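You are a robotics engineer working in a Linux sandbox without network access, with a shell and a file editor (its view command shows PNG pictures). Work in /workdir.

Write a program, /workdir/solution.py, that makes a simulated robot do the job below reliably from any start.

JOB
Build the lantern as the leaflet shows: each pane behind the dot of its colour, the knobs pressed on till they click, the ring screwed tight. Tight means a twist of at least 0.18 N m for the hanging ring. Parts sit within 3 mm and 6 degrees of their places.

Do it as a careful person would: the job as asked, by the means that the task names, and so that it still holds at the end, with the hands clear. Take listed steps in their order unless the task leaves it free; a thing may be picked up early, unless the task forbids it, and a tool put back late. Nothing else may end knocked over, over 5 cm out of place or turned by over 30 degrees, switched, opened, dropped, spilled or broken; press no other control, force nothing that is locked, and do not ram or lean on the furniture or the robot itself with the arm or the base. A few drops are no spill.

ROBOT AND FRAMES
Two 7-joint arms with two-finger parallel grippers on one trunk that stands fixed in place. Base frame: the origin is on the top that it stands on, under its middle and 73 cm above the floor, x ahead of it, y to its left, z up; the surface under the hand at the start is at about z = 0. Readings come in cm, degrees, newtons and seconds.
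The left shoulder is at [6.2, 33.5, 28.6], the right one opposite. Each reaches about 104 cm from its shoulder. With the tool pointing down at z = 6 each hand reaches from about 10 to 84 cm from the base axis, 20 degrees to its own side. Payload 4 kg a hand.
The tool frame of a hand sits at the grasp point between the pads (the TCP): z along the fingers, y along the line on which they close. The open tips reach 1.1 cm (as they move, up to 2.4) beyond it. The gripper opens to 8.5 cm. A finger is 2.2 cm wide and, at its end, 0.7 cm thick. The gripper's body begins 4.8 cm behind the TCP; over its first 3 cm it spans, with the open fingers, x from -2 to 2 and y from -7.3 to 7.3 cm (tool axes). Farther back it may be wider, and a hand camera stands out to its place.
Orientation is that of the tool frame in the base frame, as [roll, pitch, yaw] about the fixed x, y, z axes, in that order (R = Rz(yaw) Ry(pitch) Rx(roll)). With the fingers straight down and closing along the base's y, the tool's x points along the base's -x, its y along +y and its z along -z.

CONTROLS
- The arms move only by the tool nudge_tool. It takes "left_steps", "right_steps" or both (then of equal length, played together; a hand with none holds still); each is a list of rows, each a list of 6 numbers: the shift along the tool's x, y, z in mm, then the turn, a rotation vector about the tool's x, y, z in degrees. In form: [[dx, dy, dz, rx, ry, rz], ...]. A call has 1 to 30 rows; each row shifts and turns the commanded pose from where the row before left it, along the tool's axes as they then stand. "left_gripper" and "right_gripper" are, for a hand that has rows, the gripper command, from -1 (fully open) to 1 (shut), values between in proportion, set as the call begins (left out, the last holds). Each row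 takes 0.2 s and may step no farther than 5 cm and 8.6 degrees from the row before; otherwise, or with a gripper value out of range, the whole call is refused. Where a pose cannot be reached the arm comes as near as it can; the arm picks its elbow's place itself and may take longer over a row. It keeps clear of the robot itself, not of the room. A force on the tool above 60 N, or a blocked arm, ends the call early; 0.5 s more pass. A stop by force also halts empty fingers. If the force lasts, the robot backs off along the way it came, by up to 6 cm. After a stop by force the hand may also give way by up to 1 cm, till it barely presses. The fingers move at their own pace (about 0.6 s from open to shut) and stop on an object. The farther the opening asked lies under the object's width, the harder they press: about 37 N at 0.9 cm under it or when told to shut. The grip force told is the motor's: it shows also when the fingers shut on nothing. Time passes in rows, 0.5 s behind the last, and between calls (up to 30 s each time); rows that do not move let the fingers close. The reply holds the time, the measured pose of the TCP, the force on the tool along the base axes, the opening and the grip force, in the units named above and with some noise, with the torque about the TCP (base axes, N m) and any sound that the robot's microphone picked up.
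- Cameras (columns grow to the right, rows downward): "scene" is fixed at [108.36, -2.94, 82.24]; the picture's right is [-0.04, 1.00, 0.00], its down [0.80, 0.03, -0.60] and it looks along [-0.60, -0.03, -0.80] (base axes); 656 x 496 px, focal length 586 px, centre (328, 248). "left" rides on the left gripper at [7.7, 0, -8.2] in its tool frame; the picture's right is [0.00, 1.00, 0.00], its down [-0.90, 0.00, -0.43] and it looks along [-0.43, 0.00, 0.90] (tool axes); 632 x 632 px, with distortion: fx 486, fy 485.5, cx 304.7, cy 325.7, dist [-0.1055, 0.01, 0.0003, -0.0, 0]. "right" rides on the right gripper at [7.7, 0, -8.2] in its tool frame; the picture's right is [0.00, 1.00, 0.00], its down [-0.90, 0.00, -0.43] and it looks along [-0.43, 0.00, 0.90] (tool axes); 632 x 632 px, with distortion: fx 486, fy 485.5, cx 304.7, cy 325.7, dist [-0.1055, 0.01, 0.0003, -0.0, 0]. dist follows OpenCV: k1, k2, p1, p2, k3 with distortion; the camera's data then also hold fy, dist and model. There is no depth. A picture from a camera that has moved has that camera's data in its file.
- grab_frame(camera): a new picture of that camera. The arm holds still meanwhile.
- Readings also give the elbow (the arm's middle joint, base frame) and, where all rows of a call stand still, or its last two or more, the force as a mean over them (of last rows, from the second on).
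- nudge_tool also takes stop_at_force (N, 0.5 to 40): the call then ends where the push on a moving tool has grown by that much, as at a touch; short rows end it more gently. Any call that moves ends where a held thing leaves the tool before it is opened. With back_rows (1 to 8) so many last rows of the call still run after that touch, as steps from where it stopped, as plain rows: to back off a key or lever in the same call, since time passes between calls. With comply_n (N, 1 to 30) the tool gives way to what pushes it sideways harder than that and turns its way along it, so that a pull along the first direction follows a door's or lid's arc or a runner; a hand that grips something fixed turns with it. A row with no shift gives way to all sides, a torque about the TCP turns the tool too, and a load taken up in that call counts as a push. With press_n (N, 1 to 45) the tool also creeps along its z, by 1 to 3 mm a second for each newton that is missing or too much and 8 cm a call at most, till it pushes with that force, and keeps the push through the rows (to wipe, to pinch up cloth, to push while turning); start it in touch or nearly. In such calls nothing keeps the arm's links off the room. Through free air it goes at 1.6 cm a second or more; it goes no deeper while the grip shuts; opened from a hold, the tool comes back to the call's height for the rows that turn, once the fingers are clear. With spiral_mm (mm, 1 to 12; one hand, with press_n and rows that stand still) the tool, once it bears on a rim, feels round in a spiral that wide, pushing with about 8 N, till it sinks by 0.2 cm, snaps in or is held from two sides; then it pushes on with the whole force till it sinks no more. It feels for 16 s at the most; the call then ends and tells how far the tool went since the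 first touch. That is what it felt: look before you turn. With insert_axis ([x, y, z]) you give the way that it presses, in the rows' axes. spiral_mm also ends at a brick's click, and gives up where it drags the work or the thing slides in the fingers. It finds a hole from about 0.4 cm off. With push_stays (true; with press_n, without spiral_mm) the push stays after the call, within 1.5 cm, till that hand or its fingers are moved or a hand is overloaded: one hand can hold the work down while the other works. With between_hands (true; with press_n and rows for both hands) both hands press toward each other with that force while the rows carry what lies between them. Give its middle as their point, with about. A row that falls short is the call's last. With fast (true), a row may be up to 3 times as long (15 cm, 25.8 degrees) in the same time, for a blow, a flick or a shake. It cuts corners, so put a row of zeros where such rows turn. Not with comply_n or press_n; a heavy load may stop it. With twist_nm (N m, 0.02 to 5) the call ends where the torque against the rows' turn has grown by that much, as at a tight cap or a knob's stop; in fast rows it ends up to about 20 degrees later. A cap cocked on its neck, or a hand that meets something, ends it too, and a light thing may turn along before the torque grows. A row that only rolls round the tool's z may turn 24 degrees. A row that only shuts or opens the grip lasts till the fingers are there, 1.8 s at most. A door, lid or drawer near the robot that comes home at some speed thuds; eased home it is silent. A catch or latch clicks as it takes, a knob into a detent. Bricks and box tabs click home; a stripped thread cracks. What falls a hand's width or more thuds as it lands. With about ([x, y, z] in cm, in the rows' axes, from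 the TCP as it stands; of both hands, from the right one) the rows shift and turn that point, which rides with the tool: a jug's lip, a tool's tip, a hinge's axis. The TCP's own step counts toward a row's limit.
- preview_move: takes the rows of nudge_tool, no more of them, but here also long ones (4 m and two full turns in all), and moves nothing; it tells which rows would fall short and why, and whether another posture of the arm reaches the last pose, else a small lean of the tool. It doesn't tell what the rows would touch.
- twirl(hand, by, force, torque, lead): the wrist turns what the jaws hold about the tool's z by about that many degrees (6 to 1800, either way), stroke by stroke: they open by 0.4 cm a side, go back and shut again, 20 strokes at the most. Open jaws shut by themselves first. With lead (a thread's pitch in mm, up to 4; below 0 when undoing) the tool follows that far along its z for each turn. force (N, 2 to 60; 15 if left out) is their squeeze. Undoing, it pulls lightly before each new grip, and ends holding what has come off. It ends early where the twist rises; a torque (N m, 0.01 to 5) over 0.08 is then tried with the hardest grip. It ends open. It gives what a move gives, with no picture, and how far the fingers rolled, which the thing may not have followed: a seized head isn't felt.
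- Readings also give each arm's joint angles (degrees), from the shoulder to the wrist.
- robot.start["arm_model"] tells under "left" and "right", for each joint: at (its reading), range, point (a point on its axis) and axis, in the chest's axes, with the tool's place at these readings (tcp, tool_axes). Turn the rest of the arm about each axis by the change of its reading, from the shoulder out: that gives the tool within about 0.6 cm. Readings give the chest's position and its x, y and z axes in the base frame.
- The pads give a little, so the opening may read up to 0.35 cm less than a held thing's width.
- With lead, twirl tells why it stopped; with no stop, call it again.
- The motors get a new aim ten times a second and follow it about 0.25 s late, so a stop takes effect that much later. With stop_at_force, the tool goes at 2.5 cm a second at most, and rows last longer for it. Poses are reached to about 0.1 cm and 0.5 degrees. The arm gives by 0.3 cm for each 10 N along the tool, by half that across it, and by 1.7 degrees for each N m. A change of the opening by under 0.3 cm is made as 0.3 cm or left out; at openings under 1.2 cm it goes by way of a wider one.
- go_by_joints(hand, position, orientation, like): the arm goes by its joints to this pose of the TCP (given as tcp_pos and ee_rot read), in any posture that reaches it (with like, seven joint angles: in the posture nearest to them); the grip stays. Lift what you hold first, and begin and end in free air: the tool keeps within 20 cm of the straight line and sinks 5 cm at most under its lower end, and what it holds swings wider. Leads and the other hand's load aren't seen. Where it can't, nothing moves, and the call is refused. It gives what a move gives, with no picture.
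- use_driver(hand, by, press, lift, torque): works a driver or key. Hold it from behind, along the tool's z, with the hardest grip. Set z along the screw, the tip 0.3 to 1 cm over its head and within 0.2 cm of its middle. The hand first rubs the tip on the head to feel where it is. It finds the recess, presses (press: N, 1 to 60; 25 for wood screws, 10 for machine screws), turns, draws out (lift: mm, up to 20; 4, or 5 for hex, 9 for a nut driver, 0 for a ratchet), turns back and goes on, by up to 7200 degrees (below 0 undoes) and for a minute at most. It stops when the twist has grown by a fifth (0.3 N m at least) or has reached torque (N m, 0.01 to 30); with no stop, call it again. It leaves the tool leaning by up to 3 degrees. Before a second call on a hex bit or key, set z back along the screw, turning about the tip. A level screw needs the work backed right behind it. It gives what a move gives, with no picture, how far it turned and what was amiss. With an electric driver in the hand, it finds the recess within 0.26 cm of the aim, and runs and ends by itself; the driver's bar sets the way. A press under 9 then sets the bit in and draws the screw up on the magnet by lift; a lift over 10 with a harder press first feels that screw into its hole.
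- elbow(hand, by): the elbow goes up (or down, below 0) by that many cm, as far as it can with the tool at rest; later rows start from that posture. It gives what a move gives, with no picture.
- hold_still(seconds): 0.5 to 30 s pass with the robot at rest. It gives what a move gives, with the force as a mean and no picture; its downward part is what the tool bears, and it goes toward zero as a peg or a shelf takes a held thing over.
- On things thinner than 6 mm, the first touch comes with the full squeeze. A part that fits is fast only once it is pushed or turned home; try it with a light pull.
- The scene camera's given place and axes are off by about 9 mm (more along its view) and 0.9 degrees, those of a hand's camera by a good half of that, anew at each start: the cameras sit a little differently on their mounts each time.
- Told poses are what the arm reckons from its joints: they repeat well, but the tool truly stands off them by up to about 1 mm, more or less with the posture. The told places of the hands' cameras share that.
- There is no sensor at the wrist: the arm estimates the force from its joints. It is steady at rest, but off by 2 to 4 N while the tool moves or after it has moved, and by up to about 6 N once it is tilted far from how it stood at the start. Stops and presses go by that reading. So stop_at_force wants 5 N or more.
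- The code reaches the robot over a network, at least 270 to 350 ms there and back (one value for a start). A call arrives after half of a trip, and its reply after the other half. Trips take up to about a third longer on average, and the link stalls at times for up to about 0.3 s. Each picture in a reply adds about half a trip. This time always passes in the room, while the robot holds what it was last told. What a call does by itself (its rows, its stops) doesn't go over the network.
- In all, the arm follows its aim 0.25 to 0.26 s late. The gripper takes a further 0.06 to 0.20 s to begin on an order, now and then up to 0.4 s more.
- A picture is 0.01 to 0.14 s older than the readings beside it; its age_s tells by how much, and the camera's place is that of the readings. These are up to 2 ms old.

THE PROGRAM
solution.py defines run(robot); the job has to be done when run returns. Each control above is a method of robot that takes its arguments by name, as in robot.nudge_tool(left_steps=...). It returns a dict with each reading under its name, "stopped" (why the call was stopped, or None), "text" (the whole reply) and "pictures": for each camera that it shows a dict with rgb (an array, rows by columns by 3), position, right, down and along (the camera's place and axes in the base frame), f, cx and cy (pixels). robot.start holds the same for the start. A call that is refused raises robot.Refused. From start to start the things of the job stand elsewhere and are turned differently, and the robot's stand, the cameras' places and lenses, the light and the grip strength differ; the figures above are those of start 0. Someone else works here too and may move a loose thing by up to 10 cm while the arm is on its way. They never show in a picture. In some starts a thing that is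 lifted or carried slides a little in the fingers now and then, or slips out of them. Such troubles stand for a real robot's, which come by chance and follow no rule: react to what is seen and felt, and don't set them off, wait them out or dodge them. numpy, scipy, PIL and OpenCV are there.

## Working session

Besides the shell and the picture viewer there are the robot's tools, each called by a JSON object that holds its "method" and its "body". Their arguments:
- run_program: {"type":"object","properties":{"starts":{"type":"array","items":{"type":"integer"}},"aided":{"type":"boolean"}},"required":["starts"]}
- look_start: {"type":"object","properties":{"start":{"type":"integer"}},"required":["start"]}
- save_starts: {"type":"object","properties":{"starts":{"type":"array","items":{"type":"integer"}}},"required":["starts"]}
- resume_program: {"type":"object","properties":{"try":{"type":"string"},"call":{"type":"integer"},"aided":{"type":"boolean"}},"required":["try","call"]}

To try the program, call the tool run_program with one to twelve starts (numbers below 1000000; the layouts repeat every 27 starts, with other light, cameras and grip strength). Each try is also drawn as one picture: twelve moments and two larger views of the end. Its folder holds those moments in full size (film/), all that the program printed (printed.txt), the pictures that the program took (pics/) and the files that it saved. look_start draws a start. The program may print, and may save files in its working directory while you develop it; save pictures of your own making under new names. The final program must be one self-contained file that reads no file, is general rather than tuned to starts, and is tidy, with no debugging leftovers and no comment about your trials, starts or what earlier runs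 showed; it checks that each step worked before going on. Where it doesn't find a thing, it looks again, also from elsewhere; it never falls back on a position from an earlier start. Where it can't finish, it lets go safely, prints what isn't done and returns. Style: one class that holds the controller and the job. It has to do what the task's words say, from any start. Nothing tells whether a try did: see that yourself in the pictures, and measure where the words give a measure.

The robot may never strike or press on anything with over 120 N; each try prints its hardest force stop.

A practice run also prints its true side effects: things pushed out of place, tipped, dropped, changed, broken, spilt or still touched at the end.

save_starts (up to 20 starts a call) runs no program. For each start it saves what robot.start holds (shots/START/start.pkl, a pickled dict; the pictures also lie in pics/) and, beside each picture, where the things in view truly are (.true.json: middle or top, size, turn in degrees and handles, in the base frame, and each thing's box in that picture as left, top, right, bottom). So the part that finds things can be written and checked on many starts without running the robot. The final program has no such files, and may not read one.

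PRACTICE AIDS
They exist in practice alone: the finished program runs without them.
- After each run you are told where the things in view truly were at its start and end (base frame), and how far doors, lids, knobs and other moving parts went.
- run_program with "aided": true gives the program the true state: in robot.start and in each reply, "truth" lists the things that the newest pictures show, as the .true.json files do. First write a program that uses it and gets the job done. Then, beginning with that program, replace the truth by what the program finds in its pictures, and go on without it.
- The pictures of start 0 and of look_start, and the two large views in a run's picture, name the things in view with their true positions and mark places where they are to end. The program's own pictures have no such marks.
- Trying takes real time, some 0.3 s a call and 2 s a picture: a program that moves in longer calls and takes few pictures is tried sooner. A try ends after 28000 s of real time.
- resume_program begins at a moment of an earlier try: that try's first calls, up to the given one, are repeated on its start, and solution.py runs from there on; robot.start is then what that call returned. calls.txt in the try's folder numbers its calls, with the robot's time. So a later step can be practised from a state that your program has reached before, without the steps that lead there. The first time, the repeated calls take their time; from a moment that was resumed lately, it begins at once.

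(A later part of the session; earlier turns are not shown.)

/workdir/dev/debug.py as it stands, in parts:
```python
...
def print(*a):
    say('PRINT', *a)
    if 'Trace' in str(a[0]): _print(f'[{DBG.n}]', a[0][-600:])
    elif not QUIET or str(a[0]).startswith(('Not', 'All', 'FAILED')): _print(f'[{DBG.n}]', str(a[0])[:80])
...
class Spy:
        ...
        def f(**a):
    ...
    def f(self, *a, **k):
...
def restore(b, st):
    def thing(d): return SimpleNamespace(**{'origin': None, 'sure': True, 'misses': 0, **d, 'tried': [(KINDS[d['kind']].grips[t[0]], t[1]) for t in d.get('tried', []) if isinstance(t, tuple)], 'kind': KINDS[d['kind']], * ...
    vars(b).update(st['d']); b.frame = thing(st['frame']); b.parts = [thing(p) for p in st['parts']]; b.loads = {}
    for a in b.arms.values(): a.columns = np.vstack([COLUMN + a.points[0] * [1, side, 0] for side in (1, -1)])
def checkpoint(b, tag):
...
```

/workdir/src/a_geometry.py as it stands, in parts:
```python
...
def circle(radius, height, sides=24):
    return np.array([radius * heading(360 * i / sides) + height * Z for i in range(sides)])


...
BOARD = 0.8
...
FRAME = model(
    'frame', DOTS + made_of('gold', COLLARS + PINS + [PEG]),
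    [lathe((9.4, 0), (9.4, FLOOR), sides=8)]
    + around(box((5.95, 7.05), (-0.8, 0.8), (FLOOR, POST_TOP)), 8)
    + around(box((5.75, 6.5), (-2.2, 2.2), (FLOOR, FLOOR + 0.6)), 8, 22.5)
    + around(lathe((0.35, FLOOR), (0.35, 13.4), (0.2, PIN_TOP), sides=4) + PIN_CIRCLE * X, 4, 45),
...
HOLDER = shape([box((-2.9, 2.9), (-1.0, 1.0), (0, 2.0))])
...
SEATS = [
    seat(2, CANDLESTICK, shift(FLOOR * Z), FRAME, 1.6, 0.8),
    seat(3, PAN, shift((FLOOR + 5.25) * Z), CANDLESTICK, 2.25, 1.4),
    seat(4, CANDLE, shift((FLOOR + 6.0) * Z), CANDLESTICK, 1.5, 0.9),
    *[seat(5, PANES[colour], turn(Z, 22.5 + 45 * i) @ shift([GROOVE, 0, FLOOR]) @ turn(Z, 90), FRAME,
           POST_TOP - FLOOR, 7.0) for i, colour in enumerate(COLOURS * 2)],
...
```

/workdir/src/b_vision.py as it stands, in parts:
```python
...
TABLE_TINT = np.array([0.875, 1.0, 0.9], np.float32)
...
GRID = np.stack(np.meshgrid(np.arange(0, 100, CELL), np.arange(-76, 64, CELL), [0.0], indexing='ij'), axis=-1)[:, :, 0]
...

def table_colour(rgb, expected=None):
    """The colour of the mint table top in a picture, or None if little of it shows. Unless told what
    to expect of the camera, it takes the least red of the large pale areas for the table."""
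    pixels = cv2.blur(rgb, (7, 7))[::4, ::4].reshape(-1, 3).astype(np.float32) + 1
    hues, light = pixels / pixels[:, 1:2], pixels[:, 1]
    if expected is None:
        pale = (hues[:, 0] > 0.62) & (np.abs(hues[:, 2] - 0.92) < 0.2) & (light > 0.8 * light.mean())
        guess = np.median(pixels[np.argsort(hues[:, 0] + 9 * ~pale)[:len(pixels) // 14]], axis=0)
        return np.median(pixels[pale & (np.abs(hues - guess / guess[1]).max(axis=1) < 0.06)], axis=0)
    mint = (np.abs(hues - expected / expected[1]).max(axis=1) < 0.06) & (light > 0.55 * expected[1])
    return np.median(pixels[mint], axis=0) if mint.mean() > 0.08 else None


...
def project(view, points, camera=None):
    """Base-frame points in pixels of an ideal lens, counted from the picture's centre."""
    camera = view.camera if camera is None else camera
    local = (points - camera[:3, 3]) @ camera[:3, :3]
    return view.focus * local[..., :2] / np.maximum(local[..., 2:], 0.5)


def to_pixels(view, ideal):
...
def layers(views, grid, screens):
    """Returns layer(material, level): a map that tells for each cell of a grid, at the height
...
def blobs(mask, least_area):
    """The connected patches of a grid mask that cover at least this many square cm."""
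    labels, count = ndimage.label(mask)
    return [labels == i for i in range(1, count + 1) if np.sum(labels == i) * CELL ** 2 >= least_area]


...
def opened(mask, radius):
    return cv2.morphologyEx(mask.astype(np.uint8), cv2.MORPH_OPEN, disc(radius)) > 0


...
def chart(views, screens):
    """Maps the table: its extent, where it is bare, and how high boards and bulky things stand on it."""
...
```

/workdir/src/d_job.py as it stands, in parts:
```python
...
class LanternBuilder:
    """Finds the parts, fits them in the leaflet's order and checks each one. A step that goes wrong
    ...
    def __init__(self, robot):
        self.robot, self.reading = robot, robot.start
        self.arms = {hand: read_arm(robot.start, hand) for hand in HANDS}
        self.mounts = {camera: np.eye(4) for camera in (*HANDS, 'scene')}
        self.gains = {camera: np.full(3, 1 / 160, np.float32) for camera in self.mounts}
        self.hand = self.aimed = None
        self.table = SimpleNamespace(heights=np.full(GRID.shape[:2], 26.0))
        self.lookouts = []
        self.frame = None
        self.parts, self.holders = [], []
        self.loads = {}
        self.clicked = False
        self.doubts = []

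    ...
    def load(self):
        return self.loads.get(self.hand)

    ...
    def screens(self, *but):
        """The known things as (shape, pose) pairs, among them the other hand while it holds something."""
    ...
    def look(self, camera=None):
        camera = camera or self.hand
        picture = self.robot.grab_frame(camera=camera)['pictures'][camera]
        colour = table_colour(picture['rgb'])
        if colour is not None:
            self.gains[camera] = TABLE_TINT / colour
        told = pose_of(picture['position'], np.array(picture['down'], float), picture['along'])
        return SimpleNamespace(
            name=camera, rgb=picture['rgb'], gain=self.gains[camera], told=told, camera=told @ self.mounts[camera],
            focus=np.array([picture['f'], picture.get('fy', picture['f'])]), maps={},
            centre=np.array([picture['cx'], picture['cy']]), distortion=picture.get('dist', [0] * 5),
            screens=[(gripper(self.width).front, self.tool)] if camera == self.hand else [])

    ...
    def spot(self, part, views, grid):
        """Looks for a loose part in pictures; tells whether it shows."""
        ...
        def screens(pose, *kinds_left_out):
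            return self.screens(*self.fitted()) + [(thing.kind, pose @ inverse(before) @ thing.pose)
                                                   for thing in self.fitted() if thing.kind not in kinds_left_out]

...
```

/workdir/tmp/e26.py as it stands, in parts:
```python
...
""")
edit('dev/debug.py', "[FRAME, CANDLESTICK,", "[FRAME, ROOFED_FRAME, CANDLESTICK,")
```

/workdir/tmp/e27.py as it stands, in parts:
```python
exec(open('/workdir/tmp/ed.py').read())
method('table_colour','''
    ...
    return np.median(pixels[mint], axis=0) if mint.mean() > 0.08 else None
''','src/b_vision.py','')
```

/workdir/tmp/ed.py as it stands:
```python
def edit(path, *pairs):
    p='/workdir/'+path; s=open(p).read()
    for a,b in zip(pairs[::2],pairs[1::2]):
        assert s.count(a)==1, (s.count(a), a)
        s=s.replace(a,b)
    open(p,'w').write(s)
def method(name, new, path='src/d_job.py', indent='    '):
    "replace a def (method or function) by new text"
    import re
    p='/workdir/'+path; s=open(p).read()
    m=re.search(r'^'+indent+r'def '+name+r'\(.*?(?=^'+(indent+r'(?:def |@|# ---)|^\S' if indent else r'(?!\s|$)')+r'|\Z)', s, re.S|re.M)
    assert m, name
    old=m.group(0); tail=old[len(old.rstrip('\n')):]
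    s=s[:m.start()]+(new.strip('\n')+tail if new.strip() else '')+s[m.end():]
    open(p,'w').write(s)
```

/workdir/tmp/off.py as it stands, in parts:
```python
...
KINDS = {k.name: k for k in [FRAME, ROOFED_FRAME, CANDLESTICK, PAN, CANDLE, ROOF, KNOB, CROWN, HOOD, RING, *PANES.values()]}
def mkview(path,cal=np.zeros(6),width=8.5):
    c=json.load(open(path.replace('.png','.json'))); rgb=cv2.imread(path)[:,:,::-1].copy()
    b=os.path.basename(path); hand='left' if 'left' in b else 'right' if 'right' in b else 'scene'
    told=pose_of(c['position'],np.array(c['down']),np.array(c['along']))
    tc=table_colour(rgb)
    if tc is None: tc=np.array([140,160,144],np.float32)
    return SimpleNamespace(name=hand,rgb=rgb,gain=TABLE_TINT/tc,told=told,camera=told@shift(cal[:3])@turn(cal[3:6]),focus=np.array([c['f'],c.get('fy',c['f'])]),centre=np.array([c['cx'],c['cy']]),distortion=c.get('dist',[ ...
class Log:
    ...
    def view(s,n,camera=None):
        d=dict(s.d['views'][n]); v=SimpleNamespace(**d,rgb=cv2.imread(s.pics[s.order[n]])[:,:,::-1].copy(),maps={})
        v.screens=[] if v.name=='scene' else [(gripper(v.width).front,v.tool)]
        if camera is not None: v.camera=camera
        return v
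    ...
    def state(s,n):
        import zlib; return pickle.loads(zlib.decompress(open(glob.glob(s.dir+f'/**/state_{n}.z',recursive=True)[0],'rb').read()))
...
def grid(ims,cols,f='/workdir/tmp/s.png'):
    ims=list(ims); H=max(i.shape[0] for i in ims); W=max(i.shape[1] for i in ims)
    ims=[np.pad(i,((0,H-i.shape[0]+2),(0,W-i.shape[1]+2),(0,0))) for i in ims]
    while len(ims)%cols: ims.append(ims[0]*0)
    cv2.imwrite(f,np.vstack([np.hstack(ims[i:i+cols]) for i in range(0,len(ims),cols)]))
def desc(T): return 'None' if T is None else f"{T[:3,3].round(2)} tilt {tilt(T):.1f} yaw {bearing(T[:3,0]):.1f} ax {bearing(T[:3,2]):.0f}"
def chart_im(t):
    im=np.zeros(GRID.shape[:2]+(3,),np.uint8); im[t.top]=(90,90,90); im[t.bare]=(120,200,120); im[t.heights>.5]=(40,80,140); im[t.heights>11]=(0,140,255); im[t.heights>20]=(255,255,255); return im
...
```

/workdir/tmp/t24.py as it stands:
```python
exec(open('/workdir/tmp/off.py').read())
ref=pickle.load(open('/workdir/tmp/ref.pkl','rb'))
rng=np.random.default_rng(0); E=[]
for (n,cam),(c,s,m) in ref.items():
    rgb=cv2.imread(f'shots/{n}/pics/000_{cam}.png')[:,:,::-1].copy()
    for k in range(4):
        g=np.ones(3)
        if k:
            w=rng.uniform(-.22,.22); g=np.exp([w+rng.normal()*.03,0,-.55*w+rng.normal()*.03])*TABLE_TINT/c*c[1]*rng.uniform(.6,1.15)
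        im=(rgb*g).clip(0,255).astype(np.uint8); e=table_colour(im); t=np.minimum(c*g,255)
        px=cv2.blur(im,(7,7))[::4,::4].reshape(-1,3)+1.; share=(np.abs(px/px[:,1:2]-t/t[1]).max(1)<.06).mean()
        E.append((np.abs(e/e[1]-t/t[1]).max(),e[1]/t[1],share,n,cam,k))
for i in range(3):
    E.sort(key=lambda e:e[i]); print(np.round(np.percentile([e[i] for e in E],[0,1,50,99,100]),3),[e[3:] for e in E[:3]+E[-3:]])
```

```bash
cd /workdir && cat > tmp/e28.py <<'EOF'
exec(open('/workdir/tmp/ed.py').read())
method('table_colour','''
def colours(rgb):
    """A picture's colours at evenly spread places, and their hues: each divided by its green."""
    pixels = cv2.blur(rgb, (7, 7))[::4, ::4].reshape(-1, 3).astype(np.float32) + 1
    return pixels, pixels / pixels[:, 1:2]


def table_colour(rgb, expected, least=0.08):
    """The colour of the mint table top in a picture, or None if less than this share of it shows the table."""
    pixels, hues = colours(rgb)
    mint = (np.abs(hues - expected / expected[1]).max(axis=1) < 0.06) & (pixels[:, 1] > 0.55 * expected[1])
    return np.median(pixels[mint], axis=0) if mint.mean() > least else None


def first_table_colour(rgb):
    """The table's colour in a picture of unknown cast: that of the least red of the large pale areas."""
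    pixels, hues = colours(rgb)
    pale = (hues[:, 0] > 0.62) & (np.abs(hues[:, 2] - 0.92) < 0.2) & (pixels[:, 1] > 0.8 * pixels[:, 1].mean())
    least_red = np.argsort(np.where(pale, hues[:, 0], math.inf))[:len(pixels) // 14]
    return table_colour(rgb, np.median(pixels[least_red], axis=0), 0)
''','src/b_vision.py','')
edit('src/d_job.py',
"""        self.gains = {camera: np.full(3, 1 / 160, np.float32) for camera in self.mounts}
""",
"""        self.tints = {camera: first_table_colour(robot.start['pictures'][camera]['rgb']) for camera in self.mounts}
        self.gains = {camera: TABLE_TINT / tint for camera, tint in self.tints.items()}
""",
"""table_colour(picture['rgb'])""","""table_colour(picture['rgb'], self.tints[camera])""")
edit('tmp/off.py',"tc=table_colour(rgb)","tc=first_table_colour(rgb)")
edit('tmp/t24.py',"e=table_colour(im)","e=first_table_colour(im)")
edit('dev/debug.py',"    for a in b.arms.values(): a.columns","    if not hasattr(b, 'tints'): b.tints = {c: TABLE_TINT / g for c, g in b.gains.items()}\n    for a in b.arms.values(): a.columns")
EOF
python3 tmp/e28.py; python3 tmp/t24.py; cat > tmp/t25.py <<'EOF'
exec(open('/workdir/tmp/off.py').read())
ref=pickle.load(open('/workdir/tmp/ref.pkl','rb'))
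ims=[]
for n in (1082,1090,1014,1061):
    v=mkview(f'shots/{n}/pics/000_scene.png'); c=ref[n,'scene'][0]; e=TABLE_TINT/v.gain; print(c,c/c[1],e,e/e[1])
    b=cv2.blur(v.rgb,(7,7))+1.; h=b[...,0]/b[...,1]/(c[0]/c[1])
    ims+=[v.rgb[::2,::2,::-1],cv2.applyColorMap((128+(h-1)*1500).clip(0,255).astype(np.uint8),cv2.COLORMAP_JET)[::2,::2],chart_im(chart([v],[]))]
grid(ims,3)
print(pickle.load(open('shots/1014/start.pkl','rb'))['pictures'].keys())
EOF
python3 tmp/t25.py
```

```text
[0.    0.001 0.005 0.032 0.044] [(11, 'right', 1), (1071, 'scene', 0), (1000, 'scene', 2), (1014, 'scene', 0), (1090, 'scene', 1), (1014, 'scene', 3)]
[0.866 0.882 0.979 1.071 1.114] [(1086, 'right', 3), (1086, 'right', 1), (1086, 'right', 2), (1061, 'scene', 1), (1061, 'scene', 3), (1061, 'scene', 0)]
[0.124 0.158 0.29  0.408 0.468] [(1031, 'right', 2), (1031, 'right', 3), (1031, 'right', 1), (1087, 'right', 2), (10, 'right', 1), (1000, 'right', 2)]
[163.36 185.48 164.56] [0.8807419  1.         0.88721156] [142. 165. 152.] [0.8606061  1.         0.92121214]
[145.   157.84 140.92] [0.9186518  1.         0.89280283] [153. 173. 155.] [0.88439304 1.         0.8959538 ]
[157.96 159.56 138.36] [0.9899725  1.         0.86713463] [149. 157. 134.] [0.9490446  1.         0.85350317]
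[144.12 161.64 137.22] [0.891611   1.         0.84892356] [158. 180. 152.] [0.87777776 1.         0.84444445]
dict_keys(['scene', 'right', 'left'])
```

View /workdir/tmp/s.png

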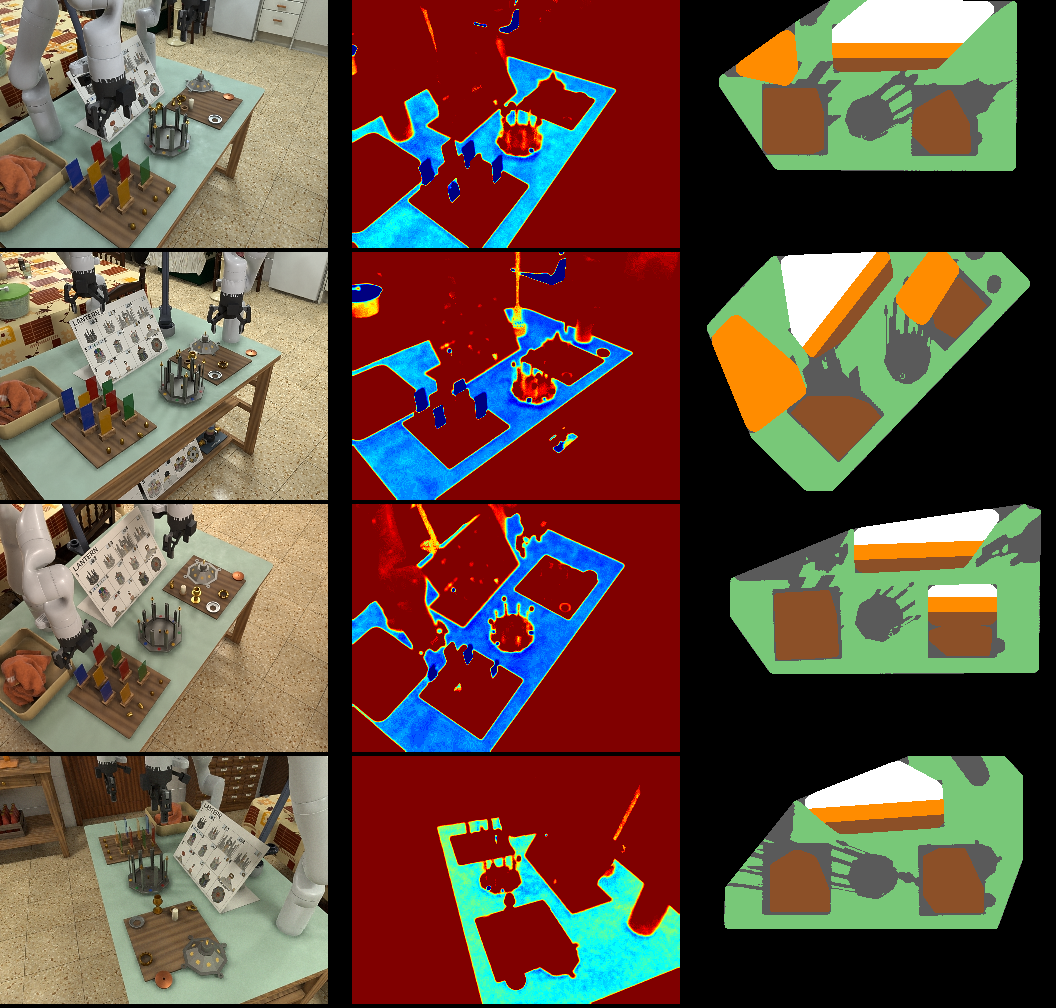

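```bash
cd /workdir && cat > tmp/t26.py <<'EOF'
exec(open('/workdir/tmp/off.py').read())
def regain(L):
    tints={c:first_table_colour(cv2.imread(f'{L.dir}/pics/000_{c}.png')[:,:,::-1].copy()) for c in ('scene','left','right')}
    gains={c:TABLE_TINT/t for c,t in tints.items()}; out=[]
    for n in sorted(L.d['views']):
        v=L.view(n); c=table_colour(v.rgb,tints[v.name])
        if c is not None: gains[v.name]=TABLE_TINT/c
        r=gains[v.name]/v.gain; out.append((n,v.name,r[0]/r[1],r[2]/r[1],r[1],c is None,*(TABLE_TINT/gains[v.name]/tints[v.name])))
        L.d['views'][n]['gain']=gains[v.name]
    return out
if __name__=='__main__':
  for d in sorted(glob.glob('/workdir/runs/026*'))+['024_start113','023_start66','024_start111']:
    L=Log(os.path.basename(d)); o=regain(L); a=np.array([x[2:] for x in o],float)
    print(os.path.basename(d),len(a),'new/old min',a[:,:3].min(0).round(3),'max',a[:,:3].max(0).round(3),'none',a[:,3].mean().round(2),'vs first',(a[:,4]/a[:,5]).min().round(3),(a[:,4]/a[:,5]).max().round(3),a[:,5].min().round(2),a[:,5].max().round(2))
EOF
python3 tmp/t26.py
cat > tmp/t27.py <<'EOF'
__name__='x'
exec(open('/workdir/tmp/t26.py').read())
L=Log(sys.argv[1]); regain(L)
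st=L.state(min(int(f.split('_')[-1][:-2]) for f in glob.glob(L.dir+'/state_*.z')))
ns=sorted(L.d['views']); k=len(st['d']['lookouts'])
views=[L.view(n) for n in ns[:k+1]]
for v in views: v.camera=v.told@st['d']['mounts'][v.name]
b=LanternBuilder.__new__(LanternBuilder); b.loads={}; b.holders=[]; b.parts=[]; b.frame=SimpleNamespace(kind=FRAME,pose=st['frame']['pose']); b.table=chart(views,b.screens())
b.parts=[SimpleNamespace(kind=p.kind,pose=None,tries=0) for p in SEATS]
for part in sorted(b.parts,key=lambda p:-len(p.kind.skin)): print(part.kind.name,b.spot(part,views[1:],GRID),desc(part.pose))
grid([chart_im(b.table),chart_im(chart(views,b.screens()))],2)
EOF
python3 tmp/t27.py 026_start130
```

```text
026_start123 136 new/old min [0.992 0.992 0.993] max [1.009 1.009 1.014] none 0.0 vs first 0.983 1.012 0.73 1.18
026_start124 146 new/old min [0.992 0.992 0.994] max [1.009 1.009 1.008] none 0.0 vs first 0.979 1.012 0.79 1.12
026_start125 165 new/old min [0.992 0.993 0.994] max [1.009 1.009 1.032] none 0.01 vs first 0.968 1.015 0.79 1.29
026_start126 131 new/old min [0.987 0.992 0.986] max [1.009 1.011 1.032] none 0.0 vs first 0.99 1.02 0.77 1.28
026_start127 127 new/old min [0.99  0.993 0.993] max [1.008 1.008 1.007] none 0.0 vs first 0.974 1.005 0.74 1.05
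026_start128 138 new/old min [0.989 0.993 0.994] max [1.007 1.007 1.007] none 0.01 vs first 0.985 1.009 0.84 1.27
026_start129 139 new/old min [0.988 0.993 0.993] max [1.009 1.009 1.015] none 0.0 vs first 0.981 1.01 0.84 1.26
026_start130 487 new/old min [0.869 0.993 0.92 ] max [1.011 1.078 1.345] none 0.0 vs first 0.975 1.02 0.8 1.18
026_start131 129 new/old min [0.993 0.993 1.   ] max [1.011 1.014 1.075] none 0.0 vs first 0.975 1.02 0.76 1.15
026_start132 144 new/old min [0.988 0.993 0.988] max [1.009 1.008 1.013] none 0.02 vs first 0.962 1.018 0.77 1.24
026_start133 125 new/old min [0.992 0.992 0.992] max [1.009 1.01  1.015] none 0.0 vs first 0.98 1.013 0.7 1.07
026_start148 140 new/old min [0.992 0.987 0.954] max [1.02  1.016 1.013] none 0.01 vs first 0.988 1.026 0.88 1.28
024_start113 131 new/old min [0.993 0.992 0.812] max [1.115 1.013 1.062] none 0.0 vs first 0.97 1.013 0.79 1.12
023_start66 129 new/old min [0.993 0.982 0.899] max [1.056 1.02  1.012] none 0.0 vs first 0.974 1.023 0.73 1.1
024_start111 132 new/old min [0.992 0.992 1.   ] max [1.01  1.012 1.035] none 0.01 vs first 0.979 1.011 0.73 1.07
roof True [15.3  18.06  0.8 ] tilt 0.0 yaw 8.0 ax 147
candlestick True [37.57 13.87  0.79] tilt 0.0 yaw 2.7 ax 121
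drip pan True [42.58 21.32  0.76] tilt 0.0 yaw -3.7 ax -92
red pane True [ 65.22 -19.01   1.07] tilt 0.8 yaw 134.5 ax 90
yellow pane True [ 66.05 -27.9    0.8 ] tilt 0.0 yaw 136.1 ax -141
green pane True [ 67.22 -12.76   0.82] tilt 0.0 yaw 134.3 ax -161
blue pane True [ 64.07 -34.19   0.79] tilt 0.0 yaw 136.3 ax 58
red pane True [ 57.07 -27.11   0.79] tilt 0.0 yaw 135.4 ax -131
yellow pane True [ 74.29 -19.83   0.82] tilt 0.0 yaw 134.1 ax 84
green pane True [ 58.98 -20.86   0.8 ] tilt 0.0 yaw 134.9 ax -130
blue pane True [ 72.45 -25.82   0.95] tilt 0.9 yaw 134.4 ax -136
crown True [23.08 39.82 -0.02] tilt 0.0 yaw 19.1 ax -63
smoke hood True [32.33 22.61  0.82] tilt 0.0 yaw -14.8 ax 126
candle True [31.09  9.61  0.81] tilt 0.0 yaw -1.2 ax -90
ring True [26.8   5.39  0.82] tilt 0.0 yaw 134.3 ax 84
knob True [74.75 -9.21  1.55] tilt 90.0 yaw -67.8 ax -158
knob True [ 83.62 -18.76   1.55] tilt 90.0 yaw -157.7 ax 112
knob True [ 77.51 -14.43   0.81] tilt 0.0 yaw -6.7 ax 59
knob True [69.71 -6.69  0.8 ] tilt 0.0 yaw -5.5 ax 104
```

```bash
cd /workdir && cat tmp/lg.sh; W=190 tmp/lg.sh 026_start128 520 640 '=|PRINT|FORCE|smoke hood v' | grep -v "cpu.*plan" | head -50
```

```text
#!/bin/bash
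# lg.sh run from to [grep]
awk -F'[][]' -v a=$2 -v b=$3 '$2>=a && $2<=b' /workdir/runs/$1*/log.txt | grep -v "so far" | grep -E "${4:-.}" | sed -E "s/'insert_axis': \[[^]]*\]//; s/nudge_tool/n/; s/go_by_joints \{[^}]*\}/GO/; s/'stop_at_force'/sf/; s/(_gripper': -?[01]\.[0-9]{2})[0-9]*/\1/; s/\[[0-9.]+s cpu.*//; s/ +/ /g; s/, / /g" | cut -c1-${W:-170}
[524] fit#494 smoke hood v[524] q 0.73 d [-0.1 0.11 -0. ] [-0. -0. -3.4] -> (24.38 38.63 0.57 tilt 9.2 yaw -7.5 ax 135)
[524] fit#495 smoke hood v[524] q 0.41 d [-0.03 0.03 -0. ] [-0. -0. -4.8] -> (24.28 38.73 0.80 tilt 0.0 yaw -12.3 ax 139)
[531] fit#496 smoke hood v[524 531] q 0.84 d [ 0.02 -0.1 0.07] [-1.7 -2.4 0.2] -> (24.39 38.53 0.64 tilt 12.1 yaw -3.7 ax 138)
[531] fit#497 smoke hood v[524 531] q 0.53 d [ 0.05 -0.04 0.03] [-0. -0. -0.4] -> (24.36 38.57 0.83 tilt 0.0 yaw -4.1 ax 130)
[531] PRINT smoke hood: it is out of reach
[531] = let_go 
[531] = plan smoke hood None 
[531] = plan smoke hood None 
[531] = plan smoke hood None 
[531] = plan smoke hood None 
[538] n {sf: 7.0} t 1413.7 [29.08 38.11 3.31] [179.8 40.1 60.0] F [1.5 -1.5 -1.8] T [0.14 0.42 -0.21] w 0.0 stopped in row 9 (left hand): FORCE
[541] = shove smoke hood 
[541] = install smoke hood 
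[554] = spot smoke hood True (20.71 40.18 0.04 tilt 0.0 yaw -2.9 ax -158) q 0.77 
[554] = search smoke hood 
[554] = plan smoke hood None 
[554] = plan smoke hood None 
[554] = plan smoke hood None 
[554] = plan smoke hood None 
[561] = shove smoke hood 
[561] = install smoke hood 
[574] = spot smoke hood True (27.27 40.12 0.04 tilt 0.0 yaw -0.4 ax 2) q 0.84 
[574] = search smoke hood 
[574] = plan smoke hood cost 2.90 left h 0.4 hold [ 0.85 -0. 2.19] axis [-0.26 -0. -0.97] 
[579] fit#548 smoke hood v[579] q 0.65 d [-0.06 0.04 -0. ] [-0. -0. -2.1] -> (27.21 40.16 0.04 tilt 0.0 yaw -2.4 ax 143)
[579] fit#549 smoke hood v[579] q 0.67 d [-0.02 0.01 -0. ] [-0. -0. -5.] -> (27.19 40.17 -0.00 tilt 0.0 yaw -7.5 ax 143)
[584] fit#550 smoke hood v[579 584] q 0.68 d [ 0.06 -0.03 0.09] [-1. 0.5 -0.9] -> (27.25 40.14 0.08 tilt 1.2 yaw -1.3 ax 64)
[584] fit#551 smoke hood v[579 584] q 0.66 d [-0.03 -0.05 0.03] [-0. 0. -1.9] -> (27.23 40.10 0.03 tilt 0.0 yaw -3.2 ax 53)
[586] n {sf: 7.0} t 1567.0 [27.13 39.96 2.65] [179.8 14.8 44.9] F [0.7 0.2 2.2] T [0.16 0.23 -0.05] w 6.83 stopped in row 7 (left hand): FORCE
[588] PRINT smoke hood: the fingers met something
[588] = let_go 
[588] = plan smoke hood cost 2.98 left h 0.4 hold [0.85 0. 2.19] axis [-0.26 0. -0.97] 
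[593] fit#552 smoke hood v[593] q 0.89 d [ 0.04 0.05 -0. ] [-0. 0. 2.1] -> (27.27 40.15 0.03 tilt 0.0 yaw 1.7 ax 64)
[593] fit#553 smoke hood v[593] q 0.89 d [ 0. 0.01 -0. ] [-0. 0. -2.3] -> (27.27 40.15 -0.00 tilt 0.0 yaw -0.6 ax 61)
[598] fit#554 smoke hood v[593 598] q 0.66 d [-0.03 -0.05 0.28] [-1. -5. -0.6] -> (27.24 40.10 0.27 tilt 5.1 yaw -0.9 ax 169)
[598] fit#555 smoke hood v[593 598] q 0.74 d [ 0.05 -0. 0.04] [ 0. 0. -3.9] -> (27.25 40.11 0.04 tilt 0.0 yaw -4.8 ax -9)
[600] n {sf: 7.0} t 1612.5 [27.14 40.14 2.68] [180.0 14.8 -15.1] F [2.0 -0.8 2.8] T [0.13 0.44 0.05] w 6.83 stopped in row 6 (left hand): FORCE
[602] PRINT smoke hood: the fingers met something
[602] = let_go 
[602] = plan smoke hood cost 4.61 left h 0.4 hold [ 0.85 -0. 2.19] axis [-0.26 -0. -0.97] 
[607] fit#556 smoke hood v[607] q 0.58 d [-0.06 0.08 -0. ] [-0. -0. 4.7] -> (27.18 40.19 0.04 tilt 0.0 yaw 4.3 ax 140)
[607] fit#557 smoke hood v[607] q 0.60 d [-0.02 0.02 -0. ] [-0. -0. -0.4] -> (27.16 40.20 -0.00 tilt 0.0 yaw 4.0 ax 139)
[612] fit#558 smoke hood v[607 612] q 0.62 d [ 0.13 -0.07 0.13] [-0.8 0.5 -0.3] -> (27.29 40.14 0.13 tilt 1.0 yaw -0.7 ax 60)
[612] fit#559 smoke hood v[607 612] q 0.61 d [-0.06 -0.07 0.02] [-0. 0. -0.9] -> (27.24 40.07 0.02 tilt 0.0 yaw -1.5 ax 33)
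[614] n {sf: 7.0} t 1649.7 [27.14 39.83 2.7] [179.9 15.0 45.0] F [0.8 -1.2 -0.6] T [0.18 0.09 -0.15] w 6.83 stopped in row 7 (left hand): FORCE
[616] PRINT smoke hood: the fingers met something
[616] = let_go 
[616] = plan smoke hood cost 4.68 left h 0.4 hold [0.85 0. 2.19] axis [-0.26 0. -0.97] 
[616] = plan smoke hood cost 2.09 right h 0.4 hold [-0.85 -0. 2.19] axis [ 0.26 0. -0.97] 
[622] fit#560 smoke hood v[622] q 0.62 d [-0.15 0.26 -0. ] [-0. -0. -4.9] -> (27.09 40.33 0.01 tilt 0.0 yaw -5.3 ax 131)
```

```bash
cd /workdir && W=190 tmp/lg.sh 026_start132 580 630 '=|PRINT|FORCE|crown v' | head -30
```

```text
[580] = push_home knob clicked True 
[580] = install knob 
[580] = plan crown cost 2.94 left h 0.65 hold [1.07 0. 2.32] axis [-0.5 0. -0.87] 
[586] fit#532 crown v[586] q 0.89 d [-0.09 0.05 0. ] [-0. -0. -0.8] -> (23.86 39.96 -0.00 tilt 0.0 yaw 5.9 ax 101)
[586] fit#533 crown v[586] q 0.89 d [-0. 0. 0.01] [-0. -0. -0.] -> (23.85 39.96 0.01 tilt 0.0 yaw 5.9 ax 101)
[591] fit#534 crown v[586 591] q 0.82 d [-0.01 -0.08 0. ] [0.1 1. 0.4] -> (23.84 39.88 0.01 tilt 1.0 yaw 7.2 ax -6)
[591] fit#535 crown v[586 591] q 0.79 d [0. 0. 0.] [0. 0. 0.2] -> (23.86 39.88 0.00 tilt 0.0 yaw 7.3 ax -26)
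[593] n {sf: 7.0} t 1580.4 [24.21 39.98 3.01] [179.9 30.1 15.0] F [0.3 0.7 1.3] T [-0.14 0.08 -0.04] w 5.88 stopped in row 6 (left hand): FORCE
[595] PRINT crown: the fingers met something
[595] = let_go 
[595] = plan crown cost 3.07 left h 0.65 hold [1.08 0. 2.32] axis [-0.5 0. -0.87] 
[600] fit#536 crown v[600] q 0.93 d [-0.04 0.07 0. ] [-0. -0. 2.1] -> (23.82 39.96 0.01 tilt 0.0 yaw 8.8 ax 134)
[600] fit#537 crown v[600] q 0.93 d [-0. -0. 0.01] [-0. -0. 1.1] -> (23.82 39.96 0.01 tilt 0.0 yaw 9.9 ax 138)
[605] fit#538 crown v[600 605] q 0.85 d [ 0.06 -0.06 -0.02] [-1.6 0.2 0.4] -> (23.88 39.90 -0.01 tilt 1.6 yaw 7.1 ax 84)
[605] fit#539 crown v[600 605] q 0.82 d [-0. 0.01 -0.02] [-0. 0. 0.1] -> (23.88 39.93 -0.02 tilt 0.0 yaw 7.2 ax 45)
[607] n {sf: 7.0} t 1628.2 [24.14 40.33 3.01] [-179.9 30.0 60.4] F [-0.6 1.3 0.8] T [-0.26 0.01 -0.05] w 5.88 stopped in row 6 (left hand): FORCE
[609] PRINT crown: the fingers met something
[609] = let_go 
[609] = plan crown cost 3.19 left h 0.65 hold [1.08 0. 2.32] axis [-0.5 0. -0.87] 
[614] fit#540 crown v[614] q 0.83 d [-0.06 -0.01 0. ] [-0. 0. 0.4] -> (23.82 39.91 -0.02 tilt 0.1 yaw 7.2 ax 58)
[614] fit#541 crown v[614] q 0.83 d [0.01 0.02 0. ] [-0. 0. -0.3] -> (23.83 39.93 0.00 tilt 0.0 yaw 6.9 ax 64)
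[619] fit#542 crown v[614 619] q 0.75 d [-0.06 -0.03 -0.01] [0.8 1.2 0.7] -> (23.77 39.90 -0.01 tilt 1.5 yaw 7.5 ax -31)
[619] fit#543 crown v[614 619] q 0.72 d [-0. 0. 0.] [0. 0. 0.2] -> (23.78 39.89 0.00 tilt 0.0 yaw 7.7 ax -21)
[622] = clasp crown width 4.23 hold [1.15 0. 2.37] 
[623] = take crown width 4.23 hold [1.15 0. 2.37] 
[626] fit#544 crown v[626] q 0.77 d [0. 0.01 0. ] [-0. -0. -0.6] -> (50.39 -0.90 27.64 tilt 0.6 yaw -125.2 ax 108)
[626] fit#545 crown v[626] q 0.77 d [ 0.05 -0.01 -0.05] [-0.1 -1.3 -0.2] -> (50.32 -0.93 27.66 tilt 1.4 yaw -125.0 ax 169)
[629] fit#547 crown v[629] q 0.75 d [ 0. 0.05 -0. ] [-0. -0. -0.1] -> (47.94 -1.75 21.13 tilt 0.0 yaw -126.5 ax 110)
[629] fit#548 crown v[629] q 0.73 d [ 0.04 0. -0.11] [-0. -1.1 -0. ] -> (47.85 -1.77 21.20 tilt 1.1 yaw -126.4 ax -164)
[630] = aim 
```

```bash
cd /workdir && cat > tmp/t28.py <<'EOF'
exec(open('/workdir/tmp/off.py').read())
ims=[]
def rect_of(mask):
    filled=np.zeros(mask.shape,np.uint8)
    cv2.fillConvexPoly(filled,cv2.boxPoints(cv2.minAreaRect(cv2.findNonZero(mask.astype(np.uint8)))).round().astype(np.int32),1); return filled>0
for run,n in (('026_start128',579),('026_start132',586),('026_start132',614),('026_start128',593)):
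    L=Log(run); st=L.state(min(int(f.split('_')[-1][:-2]) for f in glob.glob(L.dir+'/state_*.z')))
    ns=sorted(L.d['views']); k=len(st['d']['lookouts']); views=[L.view(m) for m in ns[:k+1]]
    for v in views: v.camera=v.told@st['d']['mounts'][v.name]
    scr=[(KINDS[p['kind']],p['pose']) for p in st['parts']+[st['frame']]]+[(HOLDER,p) for p in st['d']['holders']]
    wood=cv2.blur(layers(views,GRID,scr)('wood',2),(5,5))>.4
    rect=functools.reduce(np.logical_or,map(rect_of,blobs(opened(wood&L.table.top,1.2),150)))
    v=L.view(n); im=v.rgb[:,:,::-1].copy()
    for m,c in (((L.table.heights>.5)&(L.table.heights<1),(0,255,255)),(rect,(255,0,255))):
        e=m&~(cv2.erode(m.astype(np.uint8),np.ones((3,3)))>0)
        for p in to_pixels(v,project(v,GRID[e]+BOARD*Z)): cv2.circle(im,tuple(p.astype(int)),1,c,-1)
    ims.append(cv2.resize(im,(500,500),interpolation=cv2.INTER_AREA))
grid(ims,2)
EOF
python3 tmp/t28.py
```

```text
(no output)
```

View /workdir/tmp/s.png

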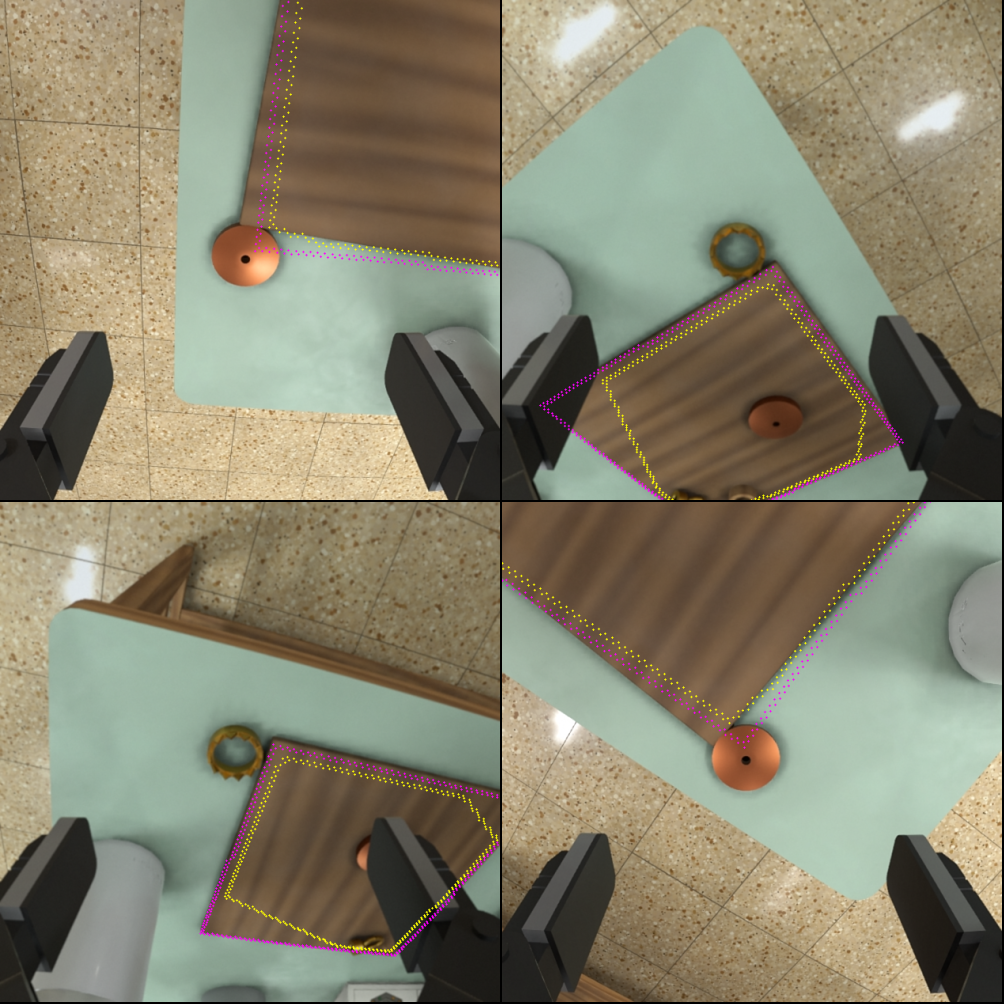

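```bash
cd /workdir && grep -c "= shove" runs/02[2-6]_*/log.txt | grep -v ":0"; grep -h "PRINT" runs/02[3-6]_*/log.txt | sed -E 's/^\[[0-9]+\] *PRINT //; s/(red|blue|green|yellow) pane/pane/; s/stopped in row [0-9]+ \((left|right) hand\): //' | cut -c1-70 | sort | uniq -c | sort -rn; W=150 tmp/lg.sh 026_start125 540 700 '= (shove|spot|plan|take)|PRINT'
```

```text
runs/023_start10/log.txt:1
runs/026_start124/log.txt:2
runs/026_start125/log.txt:1
runs/026_start128/log.txt:2
     35 All parts are fitted.
     33 knob: it is nowhere to be seen
     26 pane: it is nowhere to be seen
      6 knob: it is not where it was seen before
      4 ring: the fingers missed it
      4 pane: something is in the way: the held thing left the tool; the comma
      4 crown: the fingers met something
      3 smoke hood: the fingers met something
      3 knob: it does not sit right
      3 knob: a move was cut short: the held thing left the tool; the commande
      2 candlestick: it is not where it was seen before
      1 smoke hood: it is out of reach
      1 smoke hood: a move was cut short: the arm was blocked (upper arm on so
      1 roof: something is in the way: the held thing left the tool; the comma
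      1 roof: it is out of reach
      1 roof: a swing was cut short: stopped (left hand): the held thing left 
      1 roof: a move was cut short: the held thing left the tool; the commande
      1 ring: the fingers met something
      1 ring: it is out of reach
      1 pane: the fingers met something
      1 pane: it is not where it was seen before
      1 pane: a move was cut short: the held thing left the tool; the commande
      1 pane: a move was cut short: the force on the tool changed by as much a
      1 knob: the fingers missed it
      1 knob: the fingers met something
      1 knob: it is out of reach
      1 knob: a move was cut short: the force on the tool changed by as much a
      1 drip pan: the fingers missed it
      1 drip pan: it is not where it was seen before
      1 crown: something is in the way: the held thing left the tool; the comm
      1 crown: a swing was cut short: stopped (left hand): the held thing left
      1 crown: a move was cut short: the held thing left the tool; the command
      1 candlestick: something is in the way: the held thing left the tool; th
      1 candlestick: a move was cut short: the held thing left the tool; the c
      1 Not fitted: pane, yellow pane, green pane, blue pane, red pane, yellow
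      1 Not fitted: knob, knob, knob, crown, smoke hood, ring.
[557] = plan knob cost 1.23 right h 0.95 hold [0.25 0. 2.79] axis [-0.26 -0. -0.97] 
[572] = take knob width 1.48 hold [ 0.21 -0. 2.72] 
[594] = plan crown cost 1.99 left h 0.65 hold [0.17 0. 2.59] axis [-0.26 -0. -0.97] 
[609] = take crown width 4.29 hold [0.12 0. 2.52] 
[620] = plan smoke hood None 
[620] = plan smoke hood None 
[620] = plan smoke hood None 
[620] = plan smoke hood None 
[627] = shove smoke hood 
[640] = spot smoke hood True (27.23 42.40 0.04 tilt 0.0 yaw -0.6 ax 80) q 0.90 
[640] = plan smoke hood cost 2.68 left h 0.4 hold [0.85 0. 2.19] axis [-0.26 0. -0.97] 
[654] = take smoke hood width 4.98 hold [ 0.85 -0. 2.47] 
[665] = plan ring cost 0.79 left h 3.1 hold [0. 0. 4.52] axis [ 0. -0. -1.] 
[679] = take ring width 0.57 hold [-0.05 0. 4.55] 
```

```bash
cd /workdir && cat tmp/t6.py; W=170 tmp/lg.sh 026_start129 385 410 '=|PRINT|knob v'; W=170 tmp/lg.sh 026_start124 440 482 '=|PRINT|knob v|FORCE|gripper'
```

```text
exec(open('/workdir/tmp/off.py').read())
def builder(run,n=None):
    L=Log(run); n=n or min(int(f.split('_')[-1][:-2]) for f in glob.glob(L.dir+'/**/state_*',recursive=True)); st=L.state(n); b=LanternBuilder.__new__(LanternBuilder)
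    def thing(d): return SimpleNamespace(**{'tries':0, 'misses':0, 'origin':None, **d, 'tried':[], 'kind': KINDS[d['kind']], **{k: None if d.get(k) is None else SEATS[d[k]] for k in ('seat','goal')}})
    vars(b).update(st['d']); b.frame = thing(st['frame']); b.parts = [thing(p) for p in st['parts']]; b.loads = {}
    s=int(L.dir.split('start')[-1]); f=f'/workdir/shots/{s}/start.pkl'
    if not hasattr(b.arms['left'],'spin'):
        start=pickle.load(open(f,'rb')); b.arms={h:read_arm(start,h) for h in HANDS}
    for a in b.arms.values(): a.columns=np.vstack([COLUMN + a.points[0] * [1, side, 0] for side in (1, -1)])
    b.frame.sure=True
    b.update_floor(); b.log=L
    return b
def trial(b,part,goals):
    for i in range(4):
        t=time.time(); b.update_floor(); p0=part.pose
        r=b.choose(part,goals)
        if not r:
            for along in b.ways_out(part):
                if ps:=b.pushers(part,along): break
            else: print('  '*i+part.kind.name,desc(part.pose),'FAIL','%.1fs'%(time.time()-t)); return goals[0]
            c,h,tool=min(ps,key=lambda p:p[0]); print('  '*i+part.kind.name,desc(part.pose),f'SHOVE {bearing(along):.0f} {h} cost {c:.2f}',desc(tool),'%.1fs'%(time.time()-t)); part.pose=moved(part.pose,SHOVE*along); continue
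        c,g,pose=b.placing(b.arms[r.hand],part,r.hold,r.way,r.goals); tool=part.pose@inverse(r.hold); t2=pose@inverse(r.hold)
        print('  '*i+part.kind.name,desc(part.pose),f'cost {r.cost:.2f} (place {c:.2f}) {r.hand} h {r.way.height} w {r.way.width} aside {carry(r.hold,r.way.height*Z)[0]:.2f} lean {180-tilt(tool):.0f}->{180-tilt(t2):.0f} to {"seat" if g.host else "air %s"%pose[:3,3].round() if g.onward is not None else "stand" if stands(pose) else "lie"}','j7 %.0f'%solve(b.arms[r.hand],t2)[6] if part.kind is RING else '','%.1fs'%(time.time()-t),flush=True)
        if g.host: return g
        if g.onward is not None:
            o=OTHER[r.hand]; way=part.kind.grips[0]; t3=pose@inverse(g.onward); part.pose=pose
            gp=gap(gripper(way.width+1.6),t3,carry(t2,gripper(r.way.width).skin)); gq=gap(gripper(r.way.width+.7),t2,carry(t3,gripper(way.width).skin))
            n=b.placing(b.arms[o],part,g.onward,way,goals)
            print('  '*i+'   onward',o,desc(t3),'strain %.2f gaps %.2f %.2f'%(strain(b.arms[o],t3),gp,gq),'seat cost',n and round(n[0],2),'giver',desc(t2))
            return n[1] if n else goals[0]
        part.pose=settled(part.kind,pose)
    return goals[0]
def dry(b,steps=range(2,11)):
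    for step in range(2,11):
        while waiting := [part for part in b.parts if not part.seat and b.seats_for(part, step)]:
            part=min(waiting,key=b.turn_of); g=trial(b,part,b.seats_for(part,step)) if step in steps and part.pose is not None else b.seats_for(part,step)[0]
            part.seat=part.goal=g; part.pose=b.place_of(g)
if __name__=='__main__':
    for r in sys.argv[2:]: print('==',r); dry(builder(r),eval(sys.argv[1]))
[387] = aim 
[388] = slide_on roof short [ 0.02 -0.04 0.08] 
[391] = sits roof True (43.92 -3.36 13.88 tilt 0.4 yaw 125.6 ax -90) q 0.68 views 1 off [ 0.01 -0.08 0.07] 
[391] = install roof 
[391] = plan knob None 
[391] = plan knob None 
[391] = plan knob cost 4.93 right h 1.15 hold [-0.6 0. 2.75] axis [ 0.87 -0. -0.5 ] 
[397] fit#493 knob v[397] q 0.81 d [0.1 0.11 0. ] [-0. 0. 0.2] -> (73.83 -6.28 1.53 tilt 90.0 yaw 1.8 ax -88)
[397] fit#494 knob v[397] q 0.81 d [ 0. -0. 0.] [-0. 0. -0.] -> (73.83 -6.28 1.55 tilt 90.0 yaw 1.8 ax -88)
[403] fit#495 knob v[397 403] q 0.91 d [-0.06 -0.01 -0.19] [-3.4 0.9 0.8] -> (73.78 -6.28 1.36 tilt 86.6 yaw 2.5 ax -87)
[403] fit#496 knob v[397 403] q 0.78 d [-0. -0.16 -0.03] [ 0. -0. 0.1] -> (73.77 -6.44 1.52 tilt 90.0 yaw 2.7 ax -87)
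[403] PRINT knob: it is out of reach
[403] = let_go 
[403] = plan knob None 
[403] = plan knob None 
[403] = plan knob None 
[403] = plan knob None 
[403] = plan knob cost 2.12 right h 1.07 hold [-0.02 -1.07 2.22] axis [ 0.02 1. -0.06] 
[409] fit#497 knob v[409] q 0.81 d [ 0.06 -0.02 -0. ] [-0. -0. -0.7] -> (73.83 -6.30 1.36 tilt 86.6 yaw 1.9 ax -88)
[409] fit#498 knob v[409] q 0.81 d [0.01 0.01 0. ] [-0. -0. -0.7] -> (73.85 -6.28 1.55 tilt 90.0 yaw 1.2 ax -89)
[444] = push_home knob clicked True 
[444] = install knob 
[444] = plan knob cost 0.56 right h 0.95 hold [0. 0. 2.83] axis [-0. 0. -1.] 
[445] n {'right_gripper': -1.0} t 1229.5 [51.31 -9.28 22.17] [-179.9 -0.1 -60.1] F [0.5 0.0 0.8] T [0.04 0.3 -0.17] w 8.51 
[449] fit#459 knob v[449] q 0.75 d [-0.09 -0.02 -0. ] [ 0. 0. -3.6] -> (69.68 -6.66 0.80 tilt 0.0 yaw -16.2 ax -65)
[449] fit#460 knob v[449] q 0.75 d [-0. -0. -0.] [ 0. -0. -7.8] -> (69.68 -6.66 0.80 tilt 0.0 yaw -24.0 ax -105)
[452] n {'right_gripper': 0.27} t 1256.2 [66.0 -8.19 26.46] [179.9 0.0 135.0] F [0.7 1.3 0.2] T [-0.04 0.12 -0.16] w 3.08 
[455] fit#461 knob v[449 455] q 0.86 d [ 0.03 -0.01 0.02] [-1.4 -0.3 2.2] -> (69.71 -6.67 0.81 tilt 1.4 yaw -10.4 ax 104)
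[455] fit#462 knob v[449 455] q 0.85 d [ 0.01 -0.01 0. ] [-0. -0. -6.] -> (69.71 -6.65 0.80 tilt 0.0 yaw -16.4 ax 91)
[458] n {'right_gripper': 0.88} t 1272.3 [69.67 -6.64 3.59] [179.9 0.0 134.9] F [0.3 1.2 0.6] T [-0.07 0.15 -0.09] w 0.55 
[459] n {'right_gripper': 0.27} t 1273.9 [69.67 -6.64 3.58] [179.9 0.0 134.9] F [0.2 1.2 0.6] T [-0.07 0.15 -0.08] w 3.08 
[460] PRINT knob: the fingers missed it
[460] = let_go 
[460] = plan knob cost 0.56 right h 0.95 hold [-0. 0. 2.83] axis [-0. 0. -1.] 
[461] n {'right_gripper': -1.0} t 1278.1 [69.66 -6.65 6.58] [179.9 0.0 134.9] F [0.6 1.5 0.2] T [-0.04 0.07 -0.05] w 8.51 
[466] fit#463 knob v[466] q 0.00 d [0. 0. 0.] [0. 0. 0.] -> (69.71 -6.65 0.80 tilt 0.0 yaw -12.6 ax 91)
[466] fit#464 knob v[466] q 0.00 d [0. 0. 0.] [0. 0. 0.] -> (69.71 -6.65 0.80 tilt 0.0 yaw -12.6 ax 0)
[466] PRINT knob: it is not where it was seen before
[466] = let_go 
[467] n {'right_gripper': -1.0} t 1295.6 [71.44 -6.66 21.42] [179.8 -10.4 0.3] F [0.1 0.2 1.3] T [0.11 0.04 -0.01] w 8.51 
[479] = spot knob True (71.71 -14.98 0.79 tilt 0.0 yaw -3.9 ax 92) q 0.84 
[479] = search knob 
[479] = plan knob cost 1.55 right h 1.15 hold [0. 0. 3.03] axis [-0. 0. -1.] 
[480] n {'right_gripper': -1.0} t 1334.2 [69.42 -8.13 24.5] [-179.9 -20.5 79.9] F [1.0 -0.7 -0.2] T [0.12 0.25 0.11] w 8.51 
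```

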